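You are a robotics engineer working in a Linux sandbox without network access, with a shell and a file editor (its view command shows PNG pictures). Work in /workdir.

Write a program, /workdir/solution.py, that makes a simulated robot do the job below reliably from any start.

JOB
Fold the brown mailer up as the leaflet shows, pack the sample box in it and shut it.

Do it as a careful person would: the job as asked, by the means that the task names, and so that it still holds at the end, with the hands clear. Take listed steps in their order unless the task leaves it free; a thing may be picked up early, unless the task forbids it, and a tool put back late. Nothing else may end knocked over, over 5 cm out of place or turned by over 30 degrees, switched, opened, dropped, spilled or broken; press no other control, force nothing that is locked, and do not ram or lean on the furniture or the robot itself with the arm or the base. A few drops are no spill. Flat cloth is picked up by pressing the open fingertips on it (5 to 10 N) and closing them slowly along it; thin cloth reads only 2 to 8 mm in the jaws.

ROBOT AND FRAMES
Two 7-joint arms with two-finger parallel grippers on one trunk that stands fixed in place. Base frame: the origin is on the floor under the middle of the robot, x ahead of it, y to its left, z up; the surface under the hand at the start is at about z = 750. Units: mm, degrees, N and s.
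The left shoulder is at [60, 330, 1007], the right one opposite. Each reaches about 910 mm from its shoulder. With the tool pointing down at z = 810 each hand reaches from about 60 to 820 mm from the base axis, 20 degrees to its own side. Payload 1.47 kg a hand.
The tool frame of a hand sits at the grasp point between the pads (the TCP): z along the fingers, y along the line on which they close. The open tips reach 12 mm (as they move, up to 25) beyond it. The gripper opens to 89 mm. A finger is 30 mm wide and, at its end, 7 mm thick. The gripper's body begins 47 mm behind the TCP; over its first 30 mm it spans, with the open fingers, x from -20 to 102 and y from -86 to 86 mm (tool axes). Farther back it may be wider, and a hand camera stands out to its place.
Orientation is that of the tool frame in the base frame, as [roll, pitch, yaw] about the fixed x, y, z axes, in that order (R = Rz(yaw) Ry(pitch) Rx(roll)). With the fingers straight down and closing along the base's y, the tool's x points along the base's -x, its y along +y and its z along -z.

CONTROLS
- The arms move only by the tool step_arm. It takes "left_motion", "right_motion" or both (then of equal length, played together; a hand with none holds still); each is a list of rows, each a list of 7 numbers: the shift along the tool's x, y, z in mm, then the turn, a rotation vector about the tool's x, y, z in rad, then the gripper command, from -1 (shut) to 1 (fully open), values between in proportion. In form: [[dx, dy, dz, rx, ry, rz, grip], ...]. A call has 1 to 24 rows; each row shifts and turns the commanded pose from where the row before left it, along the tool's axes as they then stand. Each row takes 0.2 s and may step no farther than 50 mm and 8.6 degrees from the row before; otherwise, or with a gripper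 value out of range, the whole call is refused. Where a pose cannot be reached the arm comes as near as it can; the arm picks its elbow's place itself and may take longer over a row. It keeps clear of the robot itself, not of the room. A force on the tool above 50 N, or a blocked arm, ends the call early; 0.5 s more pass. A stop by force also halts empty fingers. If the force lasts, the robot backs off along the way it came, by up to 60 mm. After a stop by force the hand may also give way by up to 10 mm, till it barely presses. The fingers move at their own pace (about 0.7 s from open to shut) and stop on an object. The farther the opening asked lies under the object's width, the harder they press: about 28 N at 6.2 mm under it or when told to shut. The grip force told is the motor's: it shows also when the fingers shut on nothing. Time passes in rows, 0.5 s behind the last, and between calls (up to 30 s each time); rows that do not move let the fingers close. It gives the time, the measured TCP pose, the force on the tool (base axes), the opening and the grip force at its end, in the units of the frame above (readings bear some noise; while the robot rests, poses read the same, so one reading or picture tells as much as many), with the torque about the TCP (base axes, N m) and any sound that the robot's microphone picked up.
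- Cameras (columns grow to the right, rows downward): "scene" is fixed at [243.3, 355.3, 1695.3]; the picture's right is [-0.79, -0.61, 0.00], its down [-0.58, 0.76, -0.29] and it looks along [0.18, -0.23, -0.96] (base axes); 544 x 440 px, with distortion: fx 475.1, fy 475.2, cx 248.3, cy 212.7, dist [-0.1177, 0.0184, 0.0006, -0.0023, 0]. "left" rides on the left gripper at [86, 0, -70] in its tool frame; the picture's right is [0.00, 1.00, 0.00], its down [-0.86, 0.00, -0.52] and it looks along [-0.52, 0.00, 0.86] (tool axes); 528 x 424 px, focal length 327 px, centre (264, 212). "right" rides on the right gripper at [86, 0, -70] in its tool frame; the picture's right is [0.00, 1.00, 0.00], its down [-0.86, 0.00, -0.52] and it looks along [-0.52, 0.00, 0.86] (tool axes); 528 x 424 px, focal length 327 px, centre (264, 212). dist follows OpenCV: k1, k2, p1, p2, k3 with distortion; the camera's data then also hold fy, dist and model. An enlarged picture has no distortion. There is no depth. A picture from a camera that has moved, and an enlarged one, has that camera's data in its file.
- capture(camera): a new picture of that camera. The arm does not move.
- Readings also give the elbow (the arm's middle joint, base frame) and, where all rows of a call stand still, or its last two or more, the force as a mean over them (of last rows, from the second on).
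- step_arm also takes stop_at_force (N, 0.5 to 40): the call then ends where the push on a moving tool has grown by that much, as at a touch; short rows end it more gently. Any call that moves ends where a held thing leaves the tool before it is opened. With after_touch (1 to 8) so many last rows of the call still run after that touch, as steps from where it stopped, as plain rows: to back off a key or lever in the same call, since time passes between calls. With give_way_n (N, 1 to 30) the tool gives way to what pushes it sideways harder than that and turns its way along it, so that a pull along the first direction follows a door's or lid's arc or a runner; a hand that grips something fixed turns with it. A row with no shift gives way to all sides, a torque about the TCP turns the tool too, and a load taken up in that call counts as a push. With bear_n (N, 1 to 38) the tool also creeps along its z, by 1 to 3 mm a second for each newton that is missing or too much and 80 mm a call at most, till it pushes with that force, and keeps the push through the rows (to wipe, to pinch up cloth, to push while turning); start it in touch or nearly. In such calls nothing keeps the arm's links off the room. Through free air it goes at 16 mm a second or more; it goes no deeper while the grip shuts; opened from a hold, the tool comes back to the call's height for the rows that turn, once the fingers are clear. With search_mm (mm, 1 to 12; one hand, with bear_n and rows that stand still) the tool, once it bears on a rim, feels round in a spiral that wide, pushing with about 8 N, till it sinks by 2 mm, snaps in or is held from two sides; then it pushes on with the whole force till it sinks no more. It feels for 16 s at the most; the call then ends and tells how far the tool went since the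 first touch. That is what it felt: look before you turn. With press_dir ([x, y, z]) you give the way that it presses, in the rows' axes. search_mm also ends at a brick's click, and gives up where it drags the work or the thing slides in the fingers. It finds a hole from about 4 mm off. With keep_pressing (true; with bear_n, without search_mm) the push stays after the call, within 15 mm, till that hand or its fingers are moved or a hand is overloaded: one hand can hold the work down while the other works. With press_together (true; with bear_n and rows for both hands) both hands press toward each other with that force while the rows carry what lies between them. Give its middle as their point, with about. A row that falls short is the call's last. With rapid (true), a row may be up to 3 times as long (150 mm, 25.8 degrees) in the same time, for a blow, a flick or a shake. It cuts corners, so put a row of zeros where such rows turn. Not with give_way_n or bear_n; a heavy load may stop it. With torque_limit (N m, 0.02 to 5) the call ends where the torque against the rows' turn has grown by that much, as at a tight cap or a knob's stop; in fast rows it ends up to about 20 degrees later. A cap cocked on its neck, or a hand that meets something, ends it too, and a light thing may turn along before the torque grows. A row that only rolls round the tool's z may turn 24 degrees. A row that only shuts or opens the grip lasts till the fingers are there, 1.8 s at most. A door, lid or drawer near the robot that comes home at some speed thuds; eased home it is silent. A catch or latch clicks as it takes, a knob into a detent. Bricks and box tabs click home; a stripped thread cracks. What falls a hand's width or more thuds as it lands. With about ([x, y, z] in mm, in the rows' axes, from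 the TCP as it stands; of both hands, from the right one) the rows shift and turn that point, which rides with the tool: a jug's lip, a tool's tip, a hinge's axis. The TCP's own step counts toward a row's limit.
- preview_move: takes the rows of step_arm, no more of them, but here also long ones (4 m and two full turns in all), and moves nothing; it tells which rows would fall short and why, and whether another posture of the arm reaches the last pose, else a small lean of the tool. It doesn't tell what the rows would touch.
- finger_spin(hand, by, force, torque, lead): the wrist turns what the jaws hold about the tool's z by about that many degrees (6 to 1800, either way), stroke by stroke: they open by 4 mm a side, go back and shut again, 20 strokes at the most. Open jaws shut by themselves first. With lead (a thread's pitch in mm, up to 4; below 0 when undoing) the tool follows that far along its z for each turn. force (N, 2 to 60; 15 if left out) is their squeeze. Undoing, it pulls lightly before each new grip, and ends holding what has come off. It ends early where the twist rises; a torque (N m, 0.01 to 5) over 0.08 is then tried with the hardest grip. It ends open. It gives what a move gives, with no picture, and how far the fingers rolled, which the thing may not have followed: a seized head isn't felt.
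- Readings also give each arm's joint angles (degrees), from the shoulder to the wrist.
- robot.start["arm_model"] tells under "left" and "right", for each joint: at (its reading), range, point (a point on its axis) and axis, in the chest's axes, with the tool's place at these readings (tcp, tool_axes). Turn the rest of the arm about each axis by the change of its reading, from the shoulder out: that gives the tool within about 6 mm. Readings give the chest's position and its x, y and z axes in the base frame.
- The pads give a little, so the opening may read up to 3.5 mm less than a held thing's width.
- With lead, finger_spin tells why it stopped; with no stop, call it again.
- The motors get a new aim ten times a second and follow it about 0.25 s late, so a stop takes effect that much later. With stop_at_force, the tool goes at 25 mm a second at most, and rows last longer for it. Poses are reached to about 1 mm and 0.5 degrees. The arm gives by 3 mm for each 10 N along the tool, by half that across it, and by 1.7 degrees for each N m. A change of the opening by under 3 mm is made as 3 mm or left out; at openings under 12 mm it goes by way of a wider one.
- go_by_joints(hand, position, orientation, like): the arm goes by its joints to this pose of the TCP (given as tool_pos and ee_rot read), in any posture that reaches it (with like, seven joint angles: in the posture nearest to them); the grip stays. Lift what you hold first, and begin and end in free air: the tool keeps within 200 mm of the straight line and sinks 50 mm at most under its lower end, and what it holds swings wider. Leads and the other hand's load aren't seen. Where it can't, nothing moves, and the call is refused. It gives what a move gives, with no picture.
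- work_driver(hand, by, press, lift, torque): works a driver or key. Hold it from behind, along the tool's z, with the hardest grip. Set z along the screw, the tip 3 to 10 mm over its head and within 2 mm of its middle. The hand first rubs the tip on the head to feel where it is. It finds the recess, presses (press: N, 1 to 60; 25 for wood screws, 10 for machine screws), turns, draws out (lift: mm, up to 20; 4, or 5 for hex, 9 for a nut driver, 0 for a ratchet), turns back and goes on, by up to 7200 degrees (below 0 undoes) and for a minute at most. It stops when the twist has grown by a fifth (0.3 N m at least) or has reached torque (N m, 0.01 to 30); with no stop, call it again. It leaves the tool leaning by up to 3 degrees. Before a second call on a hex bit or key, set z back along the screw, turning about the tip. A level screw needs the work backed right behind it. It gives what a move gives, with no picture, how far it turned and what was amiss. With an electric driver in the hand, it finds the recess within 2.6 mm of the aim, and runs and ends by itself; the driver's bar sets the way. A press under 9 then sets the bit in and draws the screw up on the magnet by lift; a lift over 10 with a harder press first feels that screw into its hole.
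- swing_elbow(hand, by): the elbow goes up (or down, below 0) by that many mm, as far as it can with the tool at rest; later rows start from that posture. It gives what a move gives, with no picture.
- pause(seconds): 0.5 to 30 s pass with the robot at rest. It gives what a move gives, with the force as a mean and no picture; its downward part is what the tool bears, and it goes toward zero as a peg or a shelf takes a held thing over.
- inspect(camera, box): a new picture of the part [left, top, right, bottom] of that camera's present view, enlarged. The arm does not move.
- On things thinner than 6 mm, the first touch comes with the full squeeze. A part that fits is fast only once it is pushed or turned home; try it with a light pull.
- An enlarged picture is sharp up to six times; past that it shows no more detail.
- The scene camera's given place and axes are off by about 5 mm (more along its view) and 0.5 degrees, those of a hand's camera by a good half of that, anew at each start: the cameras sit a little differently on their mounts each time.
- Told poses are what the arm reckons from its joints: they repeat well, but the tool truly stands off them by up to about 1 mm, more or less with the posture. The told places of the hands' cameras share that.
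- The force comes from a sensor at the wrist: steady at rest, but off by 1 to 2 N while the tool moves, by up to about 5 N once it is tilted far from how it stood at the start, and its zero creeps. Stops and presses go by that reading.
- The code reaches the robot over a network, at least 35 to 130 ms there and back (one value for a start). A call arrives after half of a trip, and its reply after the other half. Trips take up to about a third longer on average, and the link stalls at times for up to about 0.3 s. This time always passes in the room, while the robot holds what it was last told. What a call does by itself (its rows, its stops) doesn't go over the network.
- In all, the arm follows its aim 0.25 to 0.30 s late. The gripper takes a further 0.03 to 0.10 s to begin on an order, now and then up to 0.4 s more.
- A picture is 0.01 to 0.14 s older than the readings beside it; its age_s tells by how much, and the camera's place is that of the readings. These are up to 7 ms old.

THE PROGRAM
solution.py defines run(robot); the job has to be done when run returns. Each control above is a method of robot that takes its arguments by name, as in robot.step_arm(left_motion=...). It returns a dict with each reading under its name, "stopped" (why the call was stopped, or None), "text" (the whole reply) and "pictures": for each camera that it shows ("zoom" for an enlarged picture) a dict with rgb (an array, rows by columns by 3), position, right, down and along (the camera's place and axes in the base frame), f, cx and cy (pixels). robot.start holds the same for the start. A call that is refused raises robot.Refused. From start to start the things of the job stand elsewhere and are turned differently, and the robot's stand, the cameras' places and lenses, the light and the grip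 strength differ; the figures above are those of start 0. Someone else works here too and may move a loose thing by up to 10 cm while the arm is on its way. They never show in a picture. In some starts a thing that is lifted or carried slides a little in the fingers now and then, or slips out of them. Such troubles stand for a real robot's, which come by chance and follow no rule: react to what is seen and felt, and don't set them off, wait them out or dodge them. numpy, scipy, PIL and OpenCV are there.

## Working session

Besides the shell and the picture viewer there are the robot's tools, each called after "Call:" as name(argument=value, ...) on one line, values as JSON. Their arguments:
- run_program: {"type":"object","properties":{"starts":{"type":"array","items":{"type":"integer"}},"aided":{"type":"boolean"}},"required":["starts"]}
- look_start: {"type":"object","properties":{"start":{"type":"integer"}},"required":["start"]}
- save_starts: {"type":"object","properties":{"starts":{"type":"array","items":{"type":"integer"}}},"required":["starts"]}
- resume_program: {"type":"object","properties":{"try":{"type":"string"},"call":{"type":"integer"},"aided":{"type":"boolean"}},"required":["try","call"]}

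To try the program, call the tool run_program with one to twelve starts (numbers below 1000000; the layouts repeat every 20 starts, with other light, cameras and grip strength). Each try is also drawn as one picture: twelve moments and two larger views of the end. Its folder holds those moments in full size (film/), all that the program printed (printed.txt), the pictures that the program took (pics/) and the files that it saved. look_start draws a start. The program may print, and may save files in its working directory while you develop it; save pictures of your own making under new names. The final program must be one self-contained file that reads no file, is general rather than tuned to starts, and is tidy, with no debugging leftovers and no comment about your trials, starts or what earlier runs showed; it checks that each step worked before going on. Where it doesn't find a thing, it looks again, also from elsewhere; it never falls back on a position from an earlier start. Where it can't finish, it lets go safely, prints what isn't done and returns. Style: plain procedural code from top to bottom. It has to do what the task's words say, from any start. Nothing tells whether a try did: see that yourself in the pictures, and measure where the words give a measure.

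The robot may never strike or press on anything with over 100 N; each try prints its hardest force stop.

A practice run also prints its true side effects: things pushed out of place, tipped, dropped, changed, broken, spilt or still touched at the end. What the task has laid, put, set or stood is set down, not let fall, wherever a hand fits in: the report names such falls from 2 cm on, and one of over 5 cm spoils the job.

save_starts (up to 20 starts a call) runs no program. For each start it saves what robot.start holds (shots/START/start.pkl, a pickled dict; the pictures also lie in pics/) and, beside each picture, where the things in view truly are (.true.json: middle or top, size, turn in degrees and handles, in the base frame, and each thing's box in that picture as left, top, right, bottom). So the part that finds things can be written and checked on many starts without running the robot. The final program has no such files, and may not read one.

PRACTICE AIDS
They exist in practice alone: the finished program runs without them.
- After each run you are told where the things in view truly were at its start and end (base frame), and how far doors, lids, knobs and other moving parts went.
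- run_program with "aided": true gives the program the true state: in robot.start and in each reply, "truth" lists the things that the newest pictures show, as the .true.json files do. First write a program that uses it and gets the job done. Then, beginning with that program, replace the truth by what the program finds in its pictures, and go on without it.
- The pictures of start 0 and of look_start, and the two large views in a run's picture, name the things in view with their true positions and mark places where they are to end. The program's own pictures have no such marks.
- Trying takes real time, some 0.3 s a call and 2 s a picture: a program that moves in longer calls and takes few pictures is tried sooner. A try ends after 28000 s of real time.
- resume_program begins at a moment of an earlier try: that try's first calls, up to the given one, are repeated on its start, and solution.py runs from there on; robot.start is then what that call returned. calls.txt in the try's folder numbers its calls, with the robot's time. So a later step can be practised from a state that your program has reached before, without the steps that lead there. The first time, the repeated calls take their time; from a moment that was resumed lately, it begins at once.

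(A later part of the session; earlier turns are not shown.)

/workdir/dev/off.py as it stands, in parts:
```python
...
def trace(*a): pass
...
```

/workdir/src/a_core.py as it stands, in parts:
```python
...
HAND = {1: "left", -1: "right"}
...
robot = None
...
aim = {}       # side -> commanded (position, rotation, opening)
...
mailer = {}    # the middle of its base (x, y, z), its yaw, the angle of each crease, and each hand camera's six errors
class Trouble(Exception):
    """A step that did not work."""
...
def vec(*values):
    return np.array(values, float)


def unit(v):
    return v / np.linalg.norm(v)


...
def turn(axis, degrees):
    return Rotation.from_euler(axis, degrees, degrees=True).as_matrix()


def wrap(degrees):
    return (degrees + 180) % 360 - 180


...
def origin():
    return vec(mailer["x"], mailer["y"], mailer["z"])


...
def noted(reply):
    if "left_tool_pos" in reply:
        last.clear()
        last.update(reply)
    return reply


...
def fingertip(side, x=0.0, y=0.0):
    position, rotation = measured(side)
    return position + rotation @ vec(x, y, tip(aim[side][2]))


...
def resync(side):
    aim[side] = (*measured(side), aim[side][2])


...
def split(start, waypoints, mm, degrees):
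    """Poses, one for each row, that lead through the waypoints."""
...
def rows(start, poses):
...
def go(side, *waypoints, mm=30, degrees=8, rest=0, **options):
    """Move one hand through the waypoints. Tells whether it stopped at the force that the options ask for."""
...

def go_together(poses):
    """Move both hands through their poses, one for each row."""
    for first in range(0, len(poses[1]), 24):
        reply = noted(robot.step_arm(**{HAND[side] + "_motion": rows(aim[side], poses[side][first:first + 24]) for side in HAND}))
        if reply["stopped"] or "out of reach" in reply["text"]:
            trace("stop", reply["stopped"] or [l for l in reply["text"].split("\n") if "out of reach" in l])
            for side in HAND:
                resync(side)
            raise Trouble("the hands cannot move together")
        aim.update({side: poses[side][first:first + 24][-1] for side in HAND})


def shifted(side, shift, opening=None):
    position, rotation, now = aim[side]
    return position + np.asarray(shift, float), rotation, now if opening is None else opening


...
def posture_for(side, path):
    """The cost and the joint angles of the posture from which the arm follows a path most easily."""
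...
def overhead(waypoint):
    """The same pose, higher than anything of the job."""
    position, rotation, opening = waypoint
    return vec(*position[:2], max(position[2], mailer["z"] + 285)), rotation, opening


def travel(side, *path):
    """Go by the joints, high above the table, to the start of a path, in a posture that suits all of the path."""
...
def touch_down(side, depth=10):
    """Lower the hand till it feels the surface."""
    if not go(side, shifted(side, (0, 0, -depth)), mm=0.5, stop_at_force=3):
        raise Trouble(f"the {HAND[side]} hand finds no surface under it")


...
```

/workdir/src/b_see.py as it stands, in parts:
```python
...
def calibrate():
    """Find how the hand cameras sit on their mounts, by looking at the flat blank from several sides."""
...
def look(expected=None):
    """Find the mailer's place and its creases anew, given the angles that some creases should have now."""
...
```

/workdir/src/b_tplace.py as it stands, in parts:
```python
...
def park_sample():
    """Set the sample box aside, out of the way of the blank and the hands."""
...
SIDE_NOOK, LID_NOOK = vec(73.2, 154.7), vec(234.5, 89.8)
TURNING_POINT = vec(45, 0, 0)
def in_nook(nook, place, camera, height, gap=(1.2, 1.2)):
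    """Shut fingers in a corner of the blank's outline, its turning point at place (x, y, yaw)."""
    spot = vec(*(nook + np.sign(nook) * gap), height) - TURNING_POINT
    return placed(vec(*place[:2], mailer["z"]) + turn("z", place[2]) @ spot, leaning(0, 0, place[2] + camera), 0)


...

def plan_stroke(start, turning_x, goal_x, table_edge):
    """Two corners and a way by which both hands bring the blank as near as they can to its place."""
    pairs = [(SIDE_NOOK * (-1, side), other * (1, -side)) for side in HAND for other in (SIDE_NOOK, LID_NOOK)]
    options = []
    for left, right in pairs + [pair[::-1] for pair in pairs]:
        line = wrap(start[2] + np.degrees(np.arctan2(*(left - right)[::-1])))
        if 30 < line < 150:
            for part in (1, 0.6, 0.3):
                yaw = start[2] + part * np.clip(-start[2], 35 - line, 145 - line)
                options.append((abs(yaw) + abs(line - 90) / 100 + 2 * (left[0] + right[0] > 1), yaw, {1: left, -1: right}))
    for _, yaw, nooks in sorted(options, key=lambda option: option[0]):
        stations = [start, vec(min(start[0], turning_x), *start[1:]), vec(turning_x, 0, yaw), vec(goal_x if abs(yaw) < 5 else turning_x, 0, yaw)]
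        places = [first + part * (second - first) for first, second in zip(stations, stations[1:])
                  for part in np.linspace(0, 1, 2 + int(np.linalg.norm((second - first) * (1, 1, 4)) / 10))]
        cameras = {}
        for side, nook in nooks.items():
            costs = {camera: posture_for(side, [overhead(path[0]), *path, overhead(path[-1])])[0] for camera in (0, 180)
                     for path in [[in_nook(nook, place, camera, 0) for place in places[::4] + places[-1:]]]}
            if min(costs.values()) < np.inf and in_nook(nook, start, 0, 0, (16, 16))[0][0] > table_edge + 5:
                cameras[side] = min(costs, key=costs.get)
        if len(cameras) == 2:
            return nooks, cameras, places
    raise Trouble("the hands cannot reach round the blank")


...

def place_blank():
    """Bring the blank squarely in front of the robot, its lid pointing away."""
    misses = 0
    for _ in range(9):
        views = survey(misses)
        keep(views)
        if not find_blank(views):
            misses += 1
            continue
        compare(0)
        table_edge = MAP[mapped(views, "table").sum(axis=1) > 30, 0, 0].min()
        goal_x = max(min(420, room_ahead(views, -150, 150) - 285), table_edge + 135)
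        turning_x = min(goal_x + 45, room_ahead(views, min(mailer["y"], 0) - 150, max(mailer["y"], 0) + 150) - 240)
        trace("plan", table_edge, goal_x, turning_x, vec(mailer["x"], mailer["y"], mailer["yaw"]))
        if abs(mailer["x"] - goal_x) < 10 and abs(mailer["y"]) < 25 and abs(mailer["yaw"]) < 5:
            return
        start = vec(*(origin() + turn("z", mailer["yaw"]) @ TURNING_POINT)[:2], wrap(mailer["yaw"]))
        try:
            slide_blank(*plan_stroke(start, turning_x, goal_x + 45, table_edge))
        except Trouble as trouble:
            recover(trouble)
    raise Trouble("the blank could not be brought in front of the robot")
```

```bash
cd /workdir; cat src/d_lid.py; cat dev/off.py
```

```text
# ---------------------------------------------------------------- the lid

LID_HINGE = vec(57.5, 0, 54.9)
LID = 109.5


def fold_wing(side):
    hold(-side, -27, -18 * side, -7, 16)
    keys = ((-30, 36, 5, 42), (0, 34, 0, 42), (50, 36, -12, 35), (75, 38, -20, 30), (90, 38, -24, 28), (125, 38, -24, 25), (160, 39, -24, 22), (172, 39, -24, 22))
    path = [behind_ear(side, 1, *key, hinge=(59, 87, 102 if key[0] > 80 else 92)) for key in keys]
    back_off = lambda pose: (pose[0] - pose[1][:, 2] * 90, pose[1], 0)
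    travel(side, back_off(path[0]), *path)
    go(side, back_off(path[0]))
    go(side, path[0], mm=20)
    go(side, *path[1:], mm=8, rest=2)
    trace("wing in")
    wait(25)
    go(side, *path[-2:2:-1], mm=4)
    go(side, back_off(path[3]), mm=20)
    trace("wing")


def forward(angle):
    """The direction that leans from upright toward the mailer's front by this angle."""
    return vec(-sin(angle), 0, cos(angle))


def crosswise(lean):
    """A tool that leans toward the mailer's front and closes along its depth."""
    z, x = -forward(lean), vec(0, 1, 0)
    return np.column_stack([x, np.cross(z, x), z])


def on_tuck_flap(lid, flap, opening, radius=18):
    point = LID_HINGE + LID * forward(lid) + radius * forward(lid + flap)
    return on_mailer(point, crosswise(lid + flap), opening)


def fold_tuck_flap():
    """Fold the tuck flap over and bend the lid back, out of the sample box's way."""
    hold(1, -56.5, 45, 0, 45, 20, 54.6)
    arc = [on_tuck_flap(-2 - 68 * part, 110 * part, 0) for part in np.linspace(0, 1, 8)]
    travel(-1, on_tuck_flap(-2, 0, 60), *arc)
    go(-1, on_tuck_flap(-2, 0, 60, 60))
    go(-1, on_tuck_flap(-2, 0, 60), mm=15)
    set_opening(-1, 0)
    trace("pinched", width(-1))
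    go(-1, *arc, mm=6, rest=2)
    wait(10)
    go(-1, on_tuck_flap(-55, 88, 0), on_tuck_flap(-40, 65, 0), mm=6)
    set_opening(-1, 40)
    go(-1, on_tuck_flap(-40, 65, 40, 90), mm=15)
    trace("tuck")


def pick_sample(centre, bearing):
    grasp = placed(vec(*centre[:2], mailer["z"] + 10), leaning(0, 0, bearing), 85)
    travel(-1, grasp)
    go(-1, (grasp[0] + vec(0, 0, 40), *grasp[1:]))
    go(-1, grasp, mm=10, rest=2)
    go(-1, placed(vec(*centre[:2], mailer["z"] + 10), grasp[1], 44), mm=2, rest=5)
    trace("gripped", width(-1))
    go(-1, shifted(-1, (0, 0, 60)), mm=10)


def put_sample():
    inside = lambda z, opening: on_mailer((-3, 0, CARD + 10 + z), crosswise(0), opening)
    travel(-1, inside(0, 44))
    go(-1, inside(70, 44))
    go(-1, inside(8, 44), mm=10, rest=2)
    trace("above", width(-1))
    touch_down(-1, 16)
    trace("down", in_mailer(fingertip(-1)))
    set_opening(-1, 62)
    go(-1, shifted(-1, (0, 0, 70)), mm=10)
    trace("put")


def on_lid(lid, lean, opening, back=20):
    """The rear finger's tip on the lid, this far from the tuck flap."""
    point = LID_HINGE + (LID - back) * forward(lid) + CARD / 2 * forward(lid - 90)
    if lid < 0:
        point = LID_HINGE + LID * forward(lid) + vec(CARD / 2, 0, -back)
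    return on_mailer(point, crosswise(lean), opening, 0, opening / 2)


def astride_lid(lid, flap, radius=30):
    """The rear finger on the lid, the front one on the tuck flap."""
    span = -20 * forward(lid) + CARD / 2 * forward(lid - 90) - radius * forward(lid + flap) - CARD / 2 * forward(lid + flap - 90)
    return on_lid(lid, np.degrees(np.arctan2(span[2], span[0])), np.linalg.norm(span))


def closing_path():
    return [on_lid(-52, 0, 80, -8), on_lid(-36, 0, 80, 13), on_lid(-18, 0, 80, 16), on_lid(0, 0, 80), on_lid(20, 0, 80), on_lid(38, -5, 80, 17),
            on_lid(54, -10, 80, 16), on_lid(54, -10, 44, 16), astride_lid(54, 75), astride_lid(54, 95), astride_lid(55, 114), astride_lid(63, 114), astride_lid(71, 112),
            on_lid(73, 30, 46), on_lid(80, 20, 52)]


def hold_side_wall():
    rotation = leaning(0, 50)
    spot = lambda z: on_mailer((-10, 95, 56.3 + z), rotation, 24, 0, -12)
    travel(1, spot(25), spot(0))
    go(1, spot(25))
    go(1, spot(3), mm=8, rest=2)
    holding[1] = force(1), 16
    press(1)


def shut_lid():
    hold_side_wall()
    trace("held")
    path = closing_path()
    travel(-1, *path)
    go(-1, (path[0][0] + vec(0, 0, 70), *path[0][1:]))
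    for pose in path:
        go(-1, pose, mm=6, degrees=5, rest=2)
        trace("close", width(-1))
    let_go(1)
    for lid in (85, 88, 90, 92, 94):
        go(-1, on_lid(lid, 10, 52), mm=2, rest=2)
        trace(lid)
    wait(20)
    go(-1, shifted(-1, (0, 0, 20)), mm=2)
    trace("off")
    go(-1, shifted(-1, (0, 0, 80)))
# offline access to the sources
import glob,pickle,time
for f in sorted(glob.glob('/workdir/src/*.py')): exec(open(f).read())
np.set_printoptions(precision=1,suppress=True,linewidth=200)
_d=pickle.load(open('/workdir/shots/10/start.pkl','rb')); last.update(_d); arm_model.update(_d['arm_model'])
def trace(*a): pass
def report(side,path,tag=''):
    t=time.time(); c,q=posture_for(side,[overhead(path[0]),*path])
    if q is None: print(tag,'NONE'); return
    T=[q]
    for p in split(overhead(path[0]),path,40,10): T.append(solve(side,T[-1],p,8))
    T=np.array(T); print(tag,'cost %.0f'%c,'min',T.min(0).round().astype(int),'max',T.max(0).round().astype(int),'%.1fs'%(time.time()-t))
import sys; sys.path.insert(0,'/workdir/dev'); import coll
def local():
    mailer.update(x=0,y=0,z=0,yaw=0)
def chk(p,ang,lim=5,skip=()): return coll.check(p[:2],p[2],ang,lim=lim,skip=skip)
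def gap(a,b): return round(coll.between(a[:2],a[2],b[:2],b[2]))
mailer.update(dict.fromkeys(PANELS,0.0),x=420,y=0,z=750,yaw=0)
def truth_of(i):
    import json
    T={}
    for c in ('scene','left','right'):
        t=json.load(open(f'/workdir/shots/{i}/pics/000_{c}.true.json')); t=t if isinstance(t,list) else t['things']
        T.update({x['name']:x for x in t})
    return T
def overlay(view,scale=1):
    im=cv2.resize(view['rgb'][:,:,::-1],None,fx=scale,fy=scale,interpolation=cv2.INTER_CUBIC); px=project(view,corners(mailer),mailer)
    for rim in silhouette(view,px)[1]: cv2.polylines(im,[np.round(((px[rim]+.5)*scale-.5)*16).astype(np.int32)],True,(255,0,255),1,cv2.LINE_AA,4)
    return im
def keep(*a): pass
def compare(*a): pass
```

```bash
cd /workdir; python - <<'E'
import re
p='src/b_tplace.py'; s=open(p).read()
a=s.index('def plan_stroke'); b=s.index('def place_blank')
new='''def list_strokes(start, turning_x, goal_x):
    """Ways to slide the blank toward its place, best first: the corner for each hand, and the stations."""
    pairs = [(SIDE_NOOK * (-1, side), other * (1, -side)) for side in HAND for other in (SIDE_NOOK, LID_NOOK)]
    options = []
    for left, right in pairs + [pair[::-1] for pair in pairs]:
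        line = wrap(start[2] + np.degrees(np.arctan2(*(left - right)[::-1])))
        for part in (1, 0.6, 0.3) if 30 < line < 150 else ():
            yaw = start[2] + part * np.clip(-start[2], 35 - line, 145 - line)
            stations = [start, vec(min(start[0], turning_x), *start[1:]), vec(turning_x, 0, yaw), vec(goal_x if abs(yaw) < 5 else turning_x, 0, yaw)]
            options.append((abs(yaw) + abs(line - 90) / 100 + 2 * (left[0] + right[0] > 1), {1: left, -1: right}, stations))
    for nook in [nook * (1, side) for nook in (SIDE_NOOK * (-1, 1), SIDE_NOOK, LID_NOOK) for side in HAND]:
        push = turn("z", start[2]) @ unit(TURNING_POINT - vec(*nook, 0))
        gain = push[:2] @ (vec(turning_x, 0) - start[:2])
        if gain > 30:
            options += [(1000 - gain, {side: nook}, [start, start + min(gain, 140) * push]) for side in HAND]
    return [option[1:] for option in sorted(options, key=lambda option: option[0])]


def plan_stroke(strokes, table_edge):
    """The first stroke that is within reach: its corners, the bearings of the hands' cameras, and its places."""
    for nooks, stations in strokes:
        places = [first + part * (second - first) for first, second in zip(stations, stations[1:])
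                  for part in np.linspace(0, 1, 2 + int(np.linalg.norm((second - first) * (1, 1, 4)) / 10))]
        cameras = {}
        for side, nook in nooks.items():
            costs = {camera: posture_for(side, [overhead(path[0]), *path, overhead(path[-1])])[0] for camera in (0, 180)
                     for path in [[in_nook(nook, place, camera, 0) for place in places[::4] + places[-1:]]]}
            if min(costs.values()) < np.inf and in_nook(nook, places[0], 0, 0, (16, 16))[0][0] > table_edge + 5:
                cameras[side] = min(costs, key=costs.get)
        if len(cameras) == len(nooks):
            return nooks, cameras, places
    raise Trouble("the hands cannot reach round the blank")


def slide_blank(nooks, cameras, places):
    """Set the fingers loosely into corners of the blank's outline and slide it along."""
    heights = {}
    spot = lambda side, place, height, *gap: in_nook(nooks[side], place, cameras[side], height, *gap)
    for side in sorted(nooks, key=lambda side: side * (aim[side][0][1] - spot(side, places[0], 0)[0][1]), reverse=False):
        travel(side, *[spot(side, place, 0) for place in places[::4] + places[-1:]])
    for side in nooks:
        go(side, spot(side, places[0], 40, (16, 16)))
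        go(side, spot(side, places[0], 7, (16, 16)), mm=10, rest=1)
        touch_down(side, 16)
        heights[side] = fingertip(side)[2] - mailer["z"] + 1
        go(side, spot(side, places[0], heights[side], (16, 16)), rest=1)
    trace("landed", vec(*heights.values()))
    if np.ptp(list(heights.values())) > 2:
        raise Trouble("a finger came down on the blank")
    gaps = [(16, v) for v in np.linspace(16, 1.2, 5)] + [(u, 1.2) for u in np.linspace(16, 1.2, 5)]
    go_together({side: [spot(side, places[0], heights[side], gap) for gap in gaps] for side in nooks})
    trace("caged")
    go_together({side: [spot(side, place, heights[side]) for place in places + places[-1:] * 2] for side in nooks})
    trace("slid")
    go_together({side: [spot(side, places[-1], height, (5, 5)) for height in (heights[side], 10, 30, 60, 100)] for side in nooks})
    mailer["z"] += np.mean(list(heights.values())) - 1


'''.replace(', reverse=False','')
s=s[:a]+new+s[b:]
s=s.replace("slide_blank(*plan_stroke(start, turning_x, goal_x + 45, table_edge))","slide_blank(*plan_stroke(list_strokes(start, turning_x, goal_x + 45), table_edge))")
open(p,'w').write(s)
p='src/a_core.py'; s=open(p).read()
a=s.index('def go_together'); b=s.index('def shifted')
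s=s[:a]+'''def go_together(poses):
    """Move the hands through their poses, one for each row."""
    for first in range(0, max(map(len, poses.values())), 24):
        reply = noted(robot.step_arm(**{HAND[side] + "_motion": rows(aim[side], poses[side][first:first + 24]) for side in poses}))
        if reply["stopped"] or "out of reach" in reply["text"]:
            trace("stop", reply["stopped"] or [l for l in reply["text"].split("\\n") if "out of reach" in l])
            for side in poses:
                resync(side)
            raise Trouble("the hands cannot move together")
        aim.update({side: poses[side][first:first + 24][-1] for side in poses})


'''+s[b:]
open(p,'w').write(s)
E
cat > /tmp/t.py <<'E'
exec(open('/workdir/dev/off.py').read())
for x,y,yaw in ((593,237,64),(593,107,64),(460,231,81),(452,137,-145),(513,147,-117)):
    mailer.update(x=x,y=y,yaw=yaw)
    start = vec(*(origin() + turn("z", mailer["yaw"]) @ TURNING_POINT)[:2], wrap(mailer["yaw"]))
    t=time.time()
    n,c,p=plan_stroke(list_strokes(start,500,500),300)
    print(start,n,c,p[-1],'%.1f'%(time.time()-t))
E
python /tmp/t.py
dev/mk <<'E'
park_sample()
trace('parked')
place_blank()
calibrate()
look()
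E
```

```text
[612.7 277.4  64. ] {1: array([234.5,  89.8])} {1: 0} [611.2 137.5  64. ] 2.3
[612.7 147.4  64. ] {1: array([234.5,  89.8])} {1: 0} [611.2   7.5  64. ] 2.4
[467.  275.4  81. ] {1: array([234.5,  89.8])} {1: 0} [506.5 141.1  81. ] 3.2
[ 415.1  111.2 -145. ] {1: array([ -73.2, -154.7]), -1: array([234.5,  89.8])} {1: 180, -1: 180} [500.    0.  -73.5] 0.4
[ 492.6  106.9 -117. ] {1: array([ -73.2, -154.7]), -1: array([234.5,  89.8])} {1: 180, -1: 180} [500.    0.  -73.5] 0.3
```

Call:
run_program(starts=[10,18,14], aided=true)

```text
start 10: the program ran to its end; ended at 246 s after 131 calls; force stops 0; side effects: none; picture: runs/048_start10/film.png
truly, at the start (base frame, mm): brown mailer middle [356.0, 41.0, 751.0], turned -87.0 degrees; sample box middle [395.0, -272.0, 763.0], turned -69.0 degrees; brown mailer inside top [360.0, 41.0, 753.0], turned -87.0 degrees; brown mailer left back ear middle [431.0, 165.0, 751.0], turned to 0.0 degrees (shut 90.0, open 0.0); brown mailer left lid wing middle [515.0, 156.0, 751.0], turned to 0.0 degrees (shut 90.0, open 0.0); brown mailer left outer wall middle [349.0, 166.0, 751.0], turned to -0.0 degrees (shut 90.0, open 0.0); brown mailer left wall top middle [347.0, 196.0, 751.0], turned to 0.0 degrees (shut 90.0, open 0.0); brown mailer left inner wall middle [346.0, 225.0, 751.0], turned to 0.0 degrees (shut 90.0, open 0.0); brown mailer back wall middle [439.0, 45.0, 751.0], turned to -0.0 degrees (shut 90.0, open 0.0); brown mailer lid middle [520.0, 50.0, 751.0], turned to -0.0 degrees (shut 90.0, open 0.0); brown mailer left front ear middle [267.0, 156.0, 751.0], turned to -0.0 degrees (shut 90.0, open 0.0); brown mailer tuck flap middle [597.0, 54.0, 751.0], turned to -0.0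 degrees (shut 90.0, open 0.0); brown mailer front wall middle [273.0, 36.0, 751.0], turned to 0.0 degrees (shut 90.0, open 0.0); brown mailer right inner wall middle [366.0, -143.0, 751.0], turned to 0.0 degrees (shut 90.0, open 0.0); brown mailer right wall top middle [364.0, -114.0, 751.0], turned to 0.0 degrees (shut 90.0, open 0.0); brown mailer right back ear middle [444.0, -74.0, 751.0], turned to 0.0 degrees (shut 90.0, open 0.0)
truly, at the end (base frame, mm): brown mailer middle [414.0, 3.0, 752.0], turned -91.0 degrees; sample box middle [376.0, -404.0, 763.0], turned -90.0 degrees; brown mailer inside top [418.0, 2.0, 753.0], turned -91.0 degrees; brown mailer right inner wall middle [410.0, -182.0, 752.0], turned to 0.2 degrees (shut 90.0, open 0.0); brown mailer left inner wall middle [418.0, 187.0, 752.0], turned to 0.3 degrees (shut 90.0, open 0.0); brown mailer right wall top middle [410.0, -152.0, 752.0], turned to -0.2 degrees (shut 90.0, open 0.0); brown mailer left front ear middle [335.0, 124.0, 752.0], turned to 0.1 degrees (shut 90.0, open 0.0); brown mailer left wall top middle [417.0, 157.0, 752.0], turned to -0.1 degrees (shut 90.0, open 0.0); brown mailer right front ear middle [329.0, -115.0, 752.0], turned to 0.0 degrees (shut 90.0, open 0.0); brown mailer right outer wall middle [411.0, -122.0, 752.0], turned to 0.0 degrees (shut 90.0, open 0.0); brown mailer left outer wall middle [417.0, 127.0, 752.0], turned to -0.0 degrees (shut 90.0, open 0.0); brown mailer right back ear middle [493.0, -119.0, 752.0], turned to 0.0 degrees (shut 90.0, open 0.0); brown mailer left back ear middle [498.0, 120.0, 752.0], turned to 0.0 degrees (shut 90.0, open 0.0); brown mailer front wall middle [331.0, 4.0, 752.0], turned to 0.1 degrees (shut 90.0,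 open 0.0); brown mailer back wall middle [497.0, 1.0, 752.0], turned to -0.0 degrees (shut 90.0, open 0.0); brown mailer right lid wing middle [577.0, -108.0, 752.0], turned to 0.0 degrees (shut 90.0, open 0.0)
truly, parts that move: brown mailer left back ear turns from 90 (shut) to 0 (open) degrees: 0 at the start, 0 to 0.1 on the way, 0 at the end; brown mailer left lid wing turns from 90 (shut) to 0 (open) degrees: 0 at the start, 0 to 0.1 on the way, 0.1 at the end; brown mailer left outer wall turns from 90 (shut) to 0 (open) degrees: -0 at the start, -0.1 to -0 on the way, -0 at the end; brown mailer left wall top turns from 90 (shut) to 0 (open) degrees: 0 at the start, -0.4 to 0.1 on the way, -0.1 at the end; brown mailer left inner wall turns from 90 (shut) to 0 (open) degrees: 0 at the start, 0 to 0.5 on the way, 0.3 at the end; brown mailer back wall turns from 90 (shut) to 0 (open) degrees: -0 at the start, -0.1 to 0.1 on the way, -0 at the end; brown mailer lid turns from 90 (shut) to 0 (open) degrees: -0 at the start, -0 to 0.1 on the way, 0 at the end; brown mailer left front ear turns from 90 (shut) to 0 (open) degrees: -0 at the start, -0 to 0.1 on the way, 0.1 at the end

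start 18: the program ran to its end; ended at 361 s after 160 calls; force stops 0; side effects: none; picture: runs/048_start18/film.png
truly, at the start (base frame, mm): brown mailer middle [593.0, 237.0, 751.0], turned -26.0 degrees; sample box middle [523.0, -159.0, 763.0], turned -91.0 degrees; brown mailer inside top [595.0, 241.0, 753.0], turned -26.0 degrees; brown mailer left inner wall middle [428.0, 319.0, 751.0], turned to 0.0 degrees (shut 90.0, open 0.0); brown mailer left wall top middle [455.0, 306.0, 751.0], turned to 0.0 degrees (shut 90.0, open 0.0); brown mailer left back ear middle [523.0, 364.0, 751.0], turned to 0.0 degrees (shut 90.0, open 0.0); brown mailer left outer wall middle [481.0, 293.0, 751.0], turned to -0.0 degrees (shut 90.0, open 0.0); brown mailer left lid wing middle [572.0, 433.0, 751.0], turned to 0.0 degrees (shut 90.0, open 0.0); brown mailer left front ear middle [450.0, 217.0, 751.0], turned to -0.0 degrees (shut 90.0, open 0.0); brown mailer back wall middle [630.0, 312.0, 751.0], turned to -0.0 degrees (shut 90.0, open 0.0); brown mailer lid middle [667.0, 384.0, 751.0], turned to -0.0 degrees (shut 90.0, open 0.0); brown mailer front wall middle [557.0, 163.0, 751.0], turned to 0.0 degrees (shut 90.0, open 0.0); brown mailer tuck flap middle [701.0, 454.0, 751.0], turned to -0.0 degrees (shut 90.0, open 0.0)
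truly, at the end (base frame, mm): brown mailer middle [596.0, 152.0, 752.0], turned -21.0 degrees; sample box middle [592.0, -406.0, 763.0], turned -90.0 degrees; brown mailer inside top [598.0, 156.0, 753.0], turned -21.0 degrees; brown mailer lid middle [655.0, 306.0, 752.0], turned to 0.0 degrees (shut 90.0, open 0.0); brown mailer back wall middle [626.0, 230.0, 752.0], turned to -0.0 degrees (shut 90.0, open 0.0); brown mailer left lid wing middle [556.0, 345.0, 752.0], turned to 0.1 degrees (shut 90.0, open 0.0); brown mailer left back ear middle [513.0, 271.0, 752.0], turned to 0.1 degrees (shut 90.0, open 0.0); brown mailer tuck flap middle [682.0, 379.0, 752.0], turned to 0.1 degrees (shut 90.0, open 0.0); brown mailer right lid wing middle [754.0, 269.0, 752.0], turned to 0.1 degrees (shut 90.0, open 0.0); brown mailer left outer wall middle [479.0, 196.0, 752.0], turned to 0.0 degrees (shut 90.0, open 0.0); brown mailer right back ear middle [737.0, 186.0, 752.0], turned to 0.0 degrees (shut 90.0, open 0.0); brown mailer left wall top middle [451.0, 207.0, 752.0], turned to 0.0 degrees (shut 90.0, open 0.0); brown mailer left inner wall middle [424.0, 217.0, 752.0], turned to 0.0 degrees (shut 90.0, open 0.0); brown mailer right outer wall middle [713.0, 108.0, 752.0], turned to -0.0 degrees (shut 90.0, open 0.0); brown mailer front wall middle [567.0, 75.0, 752.0], turned to 0.0 degrees (shut 90.0, open 0.0); brown mailer left front ear middle [455.0, 118.0, 752.0], turned to 0.1 degrees (shut 90.0, open 0.0)
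truly, parts that move: brown mailer left inner wall turns from 90 (shut) to 0 (open) degrees: 0 at the start, 0 to 0 on the way, 0 at the end; brown mailer left wall top turns from 90 (shut) to 0 (open) degrees: 0 at the start, 0 to 0 on the way, 0 at the end; brown mailer left back ear turns from 90 (shut) to 0 (open) degrees: 0 at the start, 0 to 0.1 on the way, 0.1 at the end; brown mailer left outer wall turns from 90 (shut) to 0 (open) degrees: -0 at the start, -0 to -0 on the way, 0 at the end; brown mailer left lid wing turns from 90 (shut) to 0 (open) degrees: 0 at the start, 0 to 0.1 on the way, 0.1 at the end; brown mailer left front ear turns from 90 (shut) to 0 (open) degrees: -0 at the start, -0 to 0.1 on the way, 0.1 at the end; brown mailer back wall turns from 90 (shut) to 0 (open) degrees: -0 at the start, -0 to -0 on the way, -0 at the end; brown mailer lid turns from 90 (shut) to 0 (open) degrees: -0 at the start, -0 to -0 on the way, 0 at the end

start 14: the program ran to its end; ended at 526 s after 250 calls; force stops 1, the hardest at 50 N; side effects: none; picture: runs/048_start14/film.png
truly, at the start (base frame, mm): brown mailer middle [452.0, 137.0, 751.0], turned 125.0 degrees; sample box middle [297.0, -151.0, 763.0], turned -169.0 degrees; brown mailer inside top [449.0, 135.0, 753.0], turned 125.0 degrees; brown mailer right outer wall middle [380.0, 239.0, 751.0], turned to -0.0 degrees (shut 90.0, open 0.0); brown mailer right wall top middle [363.0, 264.0, 751.0], turned to 0.0 degrees (shut 90.0, open 0.0); brown mailer right front ear middle [450.0, 282.0, 751.0], turned to -0.0 degrees (shut 90.0, open 0.0); brown mailer right inner wall middle [346.0, 287.0, 751.0], turned to 0.0 degrees (shut 90.0, open 0.0); brown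 mailer right back ear middle [316.0, 188.0, 751.0], turned to 0.0 degrees (shut 90.0, open 0.0); brown mailer front wall middle [520.0, 185.0, 751.0], turned to 0.0 degrees (shut 90.0, open 0.0); brown mailer back wall middle [384.0, 89.0, 751.0], turned to -0.0 degrees (shut 90.0, open 0.0); brown mailer left lid wing middle [378.0, -45.0, 751.0], turned to 0.0 degrees (shut 90.0, open 0.0); brown mailer left back ear middle [455.0, -8.0, 751.0], turned to 0.0 degrees (shut 90.0, open 0.0); brown mailer right lid wing middle [255.0, 128.0, 751.0], turned to 0.0 degrees (shut 90.0, open 0.0); brown mailer left inner wall middle [559.0, -13.0, 751.0], turned to 0.0 degrees (shut 90.0, open 0.0); brown mailer lid middle [318.0, 42.0, 751.0], turned to -0.0 degrees (shut 90.0, open 0.0); brown mailer left wall top middle [542.0, 11.0, 751.0], turned to 0.0 degrees (shut 90.0, open 0.0)
truly, at the end (base frame, mm): brown mailer middle [437.0, 74.0, 752.0], turned -166.0 degrees; sample box middle [372.0, -410.0, 763.0], turned -90.0 degrees; brown mailer inside top [438.0, 70.0, 753.0], turned -166.0 degrees; brown mailer tuck flap middle [495.0, -161.0, 751.0], turned to 0.0 degrees (shut 90.0, open 0.0); brown mailer right front ear middle [302.0, 125.0, 752.0], turned to -0.0 degrees (shut 90.0, open 0.0); brown mailer lid middle [476.0, -86.0, 752.0], turned to -0.0 degrees (shut 90.0, open 0.0); brown mailer right lid wing middle [373.0, -112.0, 752.0], turned to 0.1 degrees (shut 90.0, open 0.0); brown mailer right outer wall middle [316.0, 44.0, 752.0], turned to 0.0 degrees (shut 90.0, open 0.0); brown mailer front wall middle [418.0, 154.0, 752.0], turned to -0.1 degrees (shut 90.0, open 0.0); brown mailer right wall top middle [287.0, 37.0, 752.0], turned to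 -0.1 degrees (shut 90.0, open 0.0); brown mailer right inner wall middle [258.0, 30.0, 752.0], turned to 0.1 degrees (shut 90.0, open 0.0); brown mailer back wall middle [457.0, -7.0, 752.0], turned to 0.0 degrees (shut 90.0, open 0.0); brown mailer left lid wing middle [580.0, -62.0, 752.0], turned to 0.0 degrees (shut 90.0, open 0.0); brown mailer right back ear middle [340.0, -34.0, 752.0], turned to 0.2 degrees (shut 90.0, open 0.0); brown mailer left back ear middle [573.0, 23.0, 752.0], turned to 0.1 degrees (shut 90.0, open 0.0); brown mailer left front ear middle [534.0, 182.0, 752.0], turned to 0.0 degrees (shut 90.0, open 0.0)
truly, parts that move: brown mailer right outer wall turns from 90 (shut) to 0 (open) degrees: -0 at the start, -0.1 to 0.2 on the way, 0 at the end; brown mailer right wall top turns from 90 (shut) to 0 (open) degrees: 0 at the start, -0.8 to 0 on the way, -0.1 at the end; brown mailer right front ear turns from 90 (shut) to 0 (open) degrees: -0 at the start, -0 to 0.2 on the way, -0 at the end; brown mailer right inner wall turns from 90 (shut) to 0 (open) degrees: 0 at the start, 0 to 0.9 on the way, 0.1 at the end; brown mailer right back ear turns from 90 (shut) to 0 (open) degrees: 0 at the start, -0.3 to 0.2 on the way, 0.2 at the end; brown mailer front wall turns from 90 (shut) to 0 (open) degrees: 0 at the start, -0.4 to 0 on the way, -0.1 at the end; brown mailer back wall turns from 90 (shut) to 0 (open) degrees: -0 at the start, -0.2 to 0.2 on the way, 0 at the end; brown mailer left lid wing turns from 90 (shut) to 0 (open) degrees: 0 at the start, -0.1 to 0.1 on the way, 0 at the end
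Trouble: the hands cannot move together
```

```bash
cd /workdir; for s in 10 18 14; do echo == $s; cut -c1-220 runs/048_start$s/log.txt | grep -v "^   ~"; done
```

```text
== 10
8s samples [(237.26445770263672, array([ 398.1, -272.8]), 111.37062072753906)] d-64,41,0,3||R0.6,0.6,-0.2
14s samples [(238.64926147460938, array([ 396.9, -275.5]), 111.03751182556152)] d-64,41,0,3||
24s carried 50.8 d-64,41,0,3||
32s set down [ 375.9 -407.7  757. ] d-64,41,0,3||
42s samples [(228.0, array([ 380., -406.]), 90.0)] d-64,41,0,3||
42s parked d-64,41,0,3||
43s blank 0.8 {'x': np.float64(360.0), 'y': np.float64(44.0), 'yaw': 4} d-64,41,0,3||
43s look01 0 d-0.9,-5.9,0.0,0.1 
43s plan 248.0 420 465 [356.6  46.9   2.9] d-1,-6,0,0||
73s landed [1.2 1.6] d-1,-6,0,0||
76s caged d-1,-6,1,0||R-2.8,-0.1,4.7
80s slid d47,-48,1,-2||L0.0,0.9,0.0 R-2.8,2.2,5.7
97s blank 0.9 {'x': np.float64(408.0), 'y': np.float64(8.0), 'yaw': 0} d47,-48,1,-2||
97s look02 0 d-1.0,-5.5,0.6,-0.2 
97s plan 248.0 420 465 [406.9   6.5   1.2] d-1,-5,1,-0||
127s landed [1.1 0.8] d-1,-5,1,-0||
130s caged d-0,-5,1,-0||R-3.1,-0.4,5.2
132s slid d-0,-5,1,-0||R-2.6,1.0,5.0
150s blank 0.9 {'x': np.float64(408.0), 'y': np.float64(8.0), 'yaw': 0} d-0,-6,1,-0||
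150s look03 0 d-0.5,-6.1,0.7,-0.1 
150s plan 248.0 383.0 276.0 [407.4   6.1   1.1] d-1,-6,1,-0||
178s landed [1.1 1.1] d-1,-6,1,-0||
180s caged d-1,-6,1,-0||R-3.2,-0.1,5.9
190s slid d6,-4,1,-2||L-4.5,-0.4,6.7
204s blank 0.9 {'x': np.float64(416.0), 'y': np.float64(4.0), 'yaw': 0} d7,-3,1,-2||
204s look04 0 d-0.1,-5.0,0.6,0.5 
204s plan 248.0 420 465 [414.3   8.   -1.5] d-0,-5,1,0||
242s calibrated [-2.5 -1.1 -1.2  0.3 -0.2 -0.5 -0.7  1.4  3.8  0.3 -0.3  0.2] d1,1,1,0||L0.3,-1.1,0.3 R0.8,0.6,-0.5
246s look06 371 d1.2,1.0,0.6,0.4 
== 18
13s samples [(248.0, array([ 522., -148.]), 90.0), (240.0, array([ 524., -160.]), 90.0)] d173,237,0,64||L-0.0,0.8,0.3
19s samples [(228.0, array([ 520., -162.]), 90.0)] d173,237,0,64||
31s carried 51.2 d173,237,0,64||
38s set down [ 591.8 -408.9  757.1] d173,237,0,64||
48s samples [(264.0, array([ 592., -408.]), 90.0)] d173,237,0,64||
48s parked d173,237,0,64||
49s blank 0.9 {'x': np.float64(596.0), 'y': np.float64(240.0), 'yaw': 64} d173,237,0,64||
49s look01 0 d-2.7,-1.1,0.0,0.4 
49s plan 348.0 483.0 528.0 [593.2 239.9  63.6] d-3,-1,0,0||
66s landed [2.] d-3,-1,0,0||
69s caged d-3,-1,0,0||
73s slid d-10,-5,1,0||L0.3,3.2,6.0
84s blank 0.9 {'x': np.float64(592.0), 'y': np.float64(232.0), 'yaw': 64} d-10,-5,0,0||
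84s look02 0 d-1.6,-1.5,0.0,-0.1 
84s plan 348.0 483.0 528.0 [592.4 231.1  64.1] d-2,-1,0,-0||
102s landed [0.8] d-2,-1,0,-0||
104s caged d-2,-1,0,-0||
108s slid d-8,-5,0,-0||L0.1,2.8,5.5
120s blank 0.9 {'x': np.float64(592.0), 'y': np.float64(224.0), 'yaw': 64} d-8,-5,0,-0||
120s look03 0 d-1.5,-1.4,0.2,-0.4 
120s plan 348.0 483.0 528.0 [592.3 224.   64.4] d-1,-1,0,-0||
138s landed [1.] d-1,-1,0,-0||
141s caged d-1,-1,0,-0||
145s slid d-11,-6,0,1||L0.2,2.7,5.1
155s blank 0.9 {'x': np.float64(592.0), 'y': np.float64(216.0), 'yaw': 64} d-11,-6,0,1||
155s look04 0 d-1.9,-1.8,0.2,-0.1 
155s plan 348.0 483.0 528.0 [592.2 213.4  65.1] d-2,-2,0,-0||
173s landed [1.1] d-2,-2,0,-0||
176s caged d-2,-2,0,-0||
180s slid d-8,-5,0,1||L0.0,3.2,5.6
190s blank 0.9 {'x': np.float64(592.0), 'y': np.float64(208.0), 'yaw': 64} d-8,-5,0,1||
190s look05 0 d-1.9,-1.7,0.1,0.1 
190s plan 348.0 483.0 528.0 [592.2 206.4  65.9] d-2,-2,0,0||
208s landed [0.8] d-2,-2,0,0||
211s caged d-2,-2,0,0||
215s slid d-8,-5,0,1||L-1.0,3.1,6.3
226s blank 0.9 {'x': np.float64(592.0), 'y': np.float64(200.0), 'yaw': 68} d-8,-5,0,1||
226s look06 0 d-1.5,-2.1,0.3,0.4 
226s plan 348.0 483.0 528.0 [592.7 199.2  66.6] d-1,-2,0,0||
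244s landed [1.] d-1,-2,0,0||
247s caged d-1,-2,0,0||
251s slid d-11,-6,0,0||L-0.2,3.1,5.9
261s blank 0.9 {'x': np.float64(596.0), 'y': np.float64(188.0), 'yaw': 68} d-11,-6,0,0||L0.7,0.5,0.1
261s look07 0 d-2.0,-1.9,0.3,-0.1 
261s plan 348.0 483.0 528.0 [593.  189.6  67.1] d-2,-2,0,-0||L0.7,0.5,0.1
280s landed [1.] d-2,-2,0,-0||
282s caged d-2,-2,0,-0||
287s slid d-12,-7,0,1||L-0.0,2.8,5.9
297s blank 0.9 {'x': np.float64(596.0), 'y': np.float64(180.0), 'yaw': 68} d-12,-7,0,1||L0.6,0.5,0.3
297s look08 0 d-2.1,-2.0,0.3,0.4 
297s plan 348.0 483.0 528.0 [593.9 178.8  67.6] d-2,-2,0,0||L0.6,0.5,0.3
315s landed [1.] d-2,-2,0,0||
318s caged d-2,-2,0,0||
322s slid d-10,-5,0,0||L0.0,3.5,6.9
333s blank 0.9 {'x': np.float64(596.0), 'y': np.float64(168.0), 'yaw': 68} d-10,-5,0,0||
333s look09 0 d-1.7,-1.5,0.3,-0.4 
333s plan 348.0 483.0 528.0 [594.3 169.1  68.4] d-2,-1,0,-0||
352s landed [1.3] d-2,-1,0,-0||
355s caged d-2,-1,0,-0||
359s slid d-15,-8,0,1||L-0.2,2.6,5.5
TROUBLE the blank could not be brought in front of the robot
360s end d-15,-8,0,1||
== 14
10s samples [(257.77760314941406, array([ 296.3, -149.6]), 9.462322235107422), (258.43519592285156, array([ 296.3, -139.6]), 9.462322235107422)] d32,137,0,-145||
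18s samples [(232.9859390258789, array([ 294.8, -152.2]), 11.309932708740234)] d32,137,0,-145||
30s carried 51.2 d32,137,0,-145||
37s set down [ 371.7 -412.1  757. ] d32,137,0,-145||
47s samples [(232.0, array([ 372., -412.]), 90.0)] d32,137,0,-145||
47s parked d32,137,0,-145||
48s blank 0.9 {'x': np.float64(452.0), 'y': np.float64(140.0), 'yaw': -144} d32,137,0,-145||
48s look01 0 d0.7,2.3,0.0,-0.5 
48s plan 196.0 379.0 404.0 [ 451.2  139.2 -144.5] d1,2,0,-1||
78s landed [1.4 1.4] d1,2,0,-1||
80s caged d1,2,0,-1||
90s slid d42,5,1,17||L0.5,2.4,4.9
107s blank 0.9 {'x': np.float64(420.0), 'y': np.float64(112.0), 'yaw': -128} d42,5,1,17||
107s look02 0 d1.1,1.7,0.6,-0.1 
107s plan 196.0 379.0 408.0 [ 419.3  112.9 -126.9] d1,2,1,-0||
137s landed [0.8 1.1] d1,2,1,-0||
140s caged d1,2,1,-0||
147s slid d25,2,1,10||L-0.4,0.1,1.0
164s blank 0.9 {'x': np.float64(404.0), 'y': np.float64(96.0), 'yaw': -116} d25,2,1,10||
164s look03 0 d1.5,1.9,0.7,-0.5 
164s plan 196.0 379.0 412.0 [ 405.    94.2 -116.5] d2,2,1,-0||
191s landed [1.  1.1] d2,2,1,-0||
194s caged d2,2,1,-0||
200s slid d20,2,1,10||L0.8,4.4,10.3
215s blank 0.9 {'x': np.float64(400.0), 'y': np.float64(76.0), 'yaw': -108} d20,2,1,10||
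215s look04 0 d1.1,1.7,0.7,-0.2 
215s plan 196.0 379.0 412.0 [ 396.7   76.6 -106.8] d1,2,1,-0||
242s landed [0.9 1. ] d1,2,1,-0||
245s caged d1,2,1,-0||
257s slid d-2,48,1,34||R-4.3,-0.3,7.7
272s blank 0.9 {'x': np.float64(440.0), 'y': np.float64(68.0), 'yaw': -72} d-2,48,1,34||
272s look05 0 d1.7,-0.7,0.7,-0.0 
272s plan 196.0 379.0 412.0 [443.1  66.8 -73. ] d2,-1,1,-0||
299s landed [1.  1.2] d2,-1,1,-0||
302s caged d2,-1,1,-0||
  ! stopped in row 17 (left hand): the force on the tool passed its limit at 50 N (the readings are from after the stop); the commanded pose is now the measured one
306s recover the hands cannot move together d-1,-2,1,-1||L0.5,-0.9,1.6
324s blank 0.9 {'x': np.float64(444.0), 'y': np.float64(68.0), 'yaw': -76} d-1,-2,1,-1||
324s look06 0 d2.0,-0.6,0.7,0.2 
324s plan 196.0 379.0 412.0 [441.   69.1 -74.2] d2,-1,1,0||
351s landed [1.  0.9] d2,-1,1,0||
354s caged d2,-1,1,0||
364s slid d-1,-1,1,-1||R-3.9,0.4,6.7
378s blank 0.9 {'x': np.float64(440.0), 'y': np.float64(72.0), 'yaw': -76} d-1,-1,1,-1||R-0.4,0.6,0.5
378s look07 0 d1.6,-0.4,0.7,-0.4 
378s plan 196.0 379.0 416.0 [439.9  71.7 -74.6] d2,-0,1,-0||R-0.4,0.6,0.5
405s landed [1.1 1.1] d2,-0,1,-0||
407s caged d2,-0,1,-0||
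416s slid d0,-1,1,-0||L-0.6,1.3,-0.2 R-4.0,0.8,6.8
432s blank 0.9 {'x': np.float64(440.0), 'y': np.float64(72.0), 'yaw': -76} d0,-1,1,-0||R-0.3,0.8,0.5
432s look08 0 d1.7,-0.6,0.6,0.2 
432s plan 196.0 379.0 412.0 [439.1  72.7 -75.2] d2,-1,1,0||R-0.3,0.8,0.5
459s landed [0.9 1.1] d2,-1,1,0||
461s caged d2,-1,1,0||
471s slid d-0,-0,1,-1||L-0.9,0.5,1.4 R-3.7,0.7,6.1
486s blank 0.9 {'x': np.float64(440.0), 'y': np.float64(76.0), 'yaw': -76} d-0,-0,1,-1||R-0.3,0.7,0.4
486s look09 0 d1.9,-0.0,0.6,-0.2 
486s plan 196.0 379.0 412.0 [438.6  74.8 -75.8] d2,-0,1,-0||R-0.3,0.7,0.4
512s landed [0.7 1. ] d2,-0,1,-0||
515s caged d2,-0,1,-0||
524s slid d0,-2,1,-0||L-4.2,0.9,7.0 R-4.0,0.8,6.2
TROUBLE the blank could not be brought in front of the robot
526s end d0,-2,1,-0||R-0.9,0.3,0.2
```

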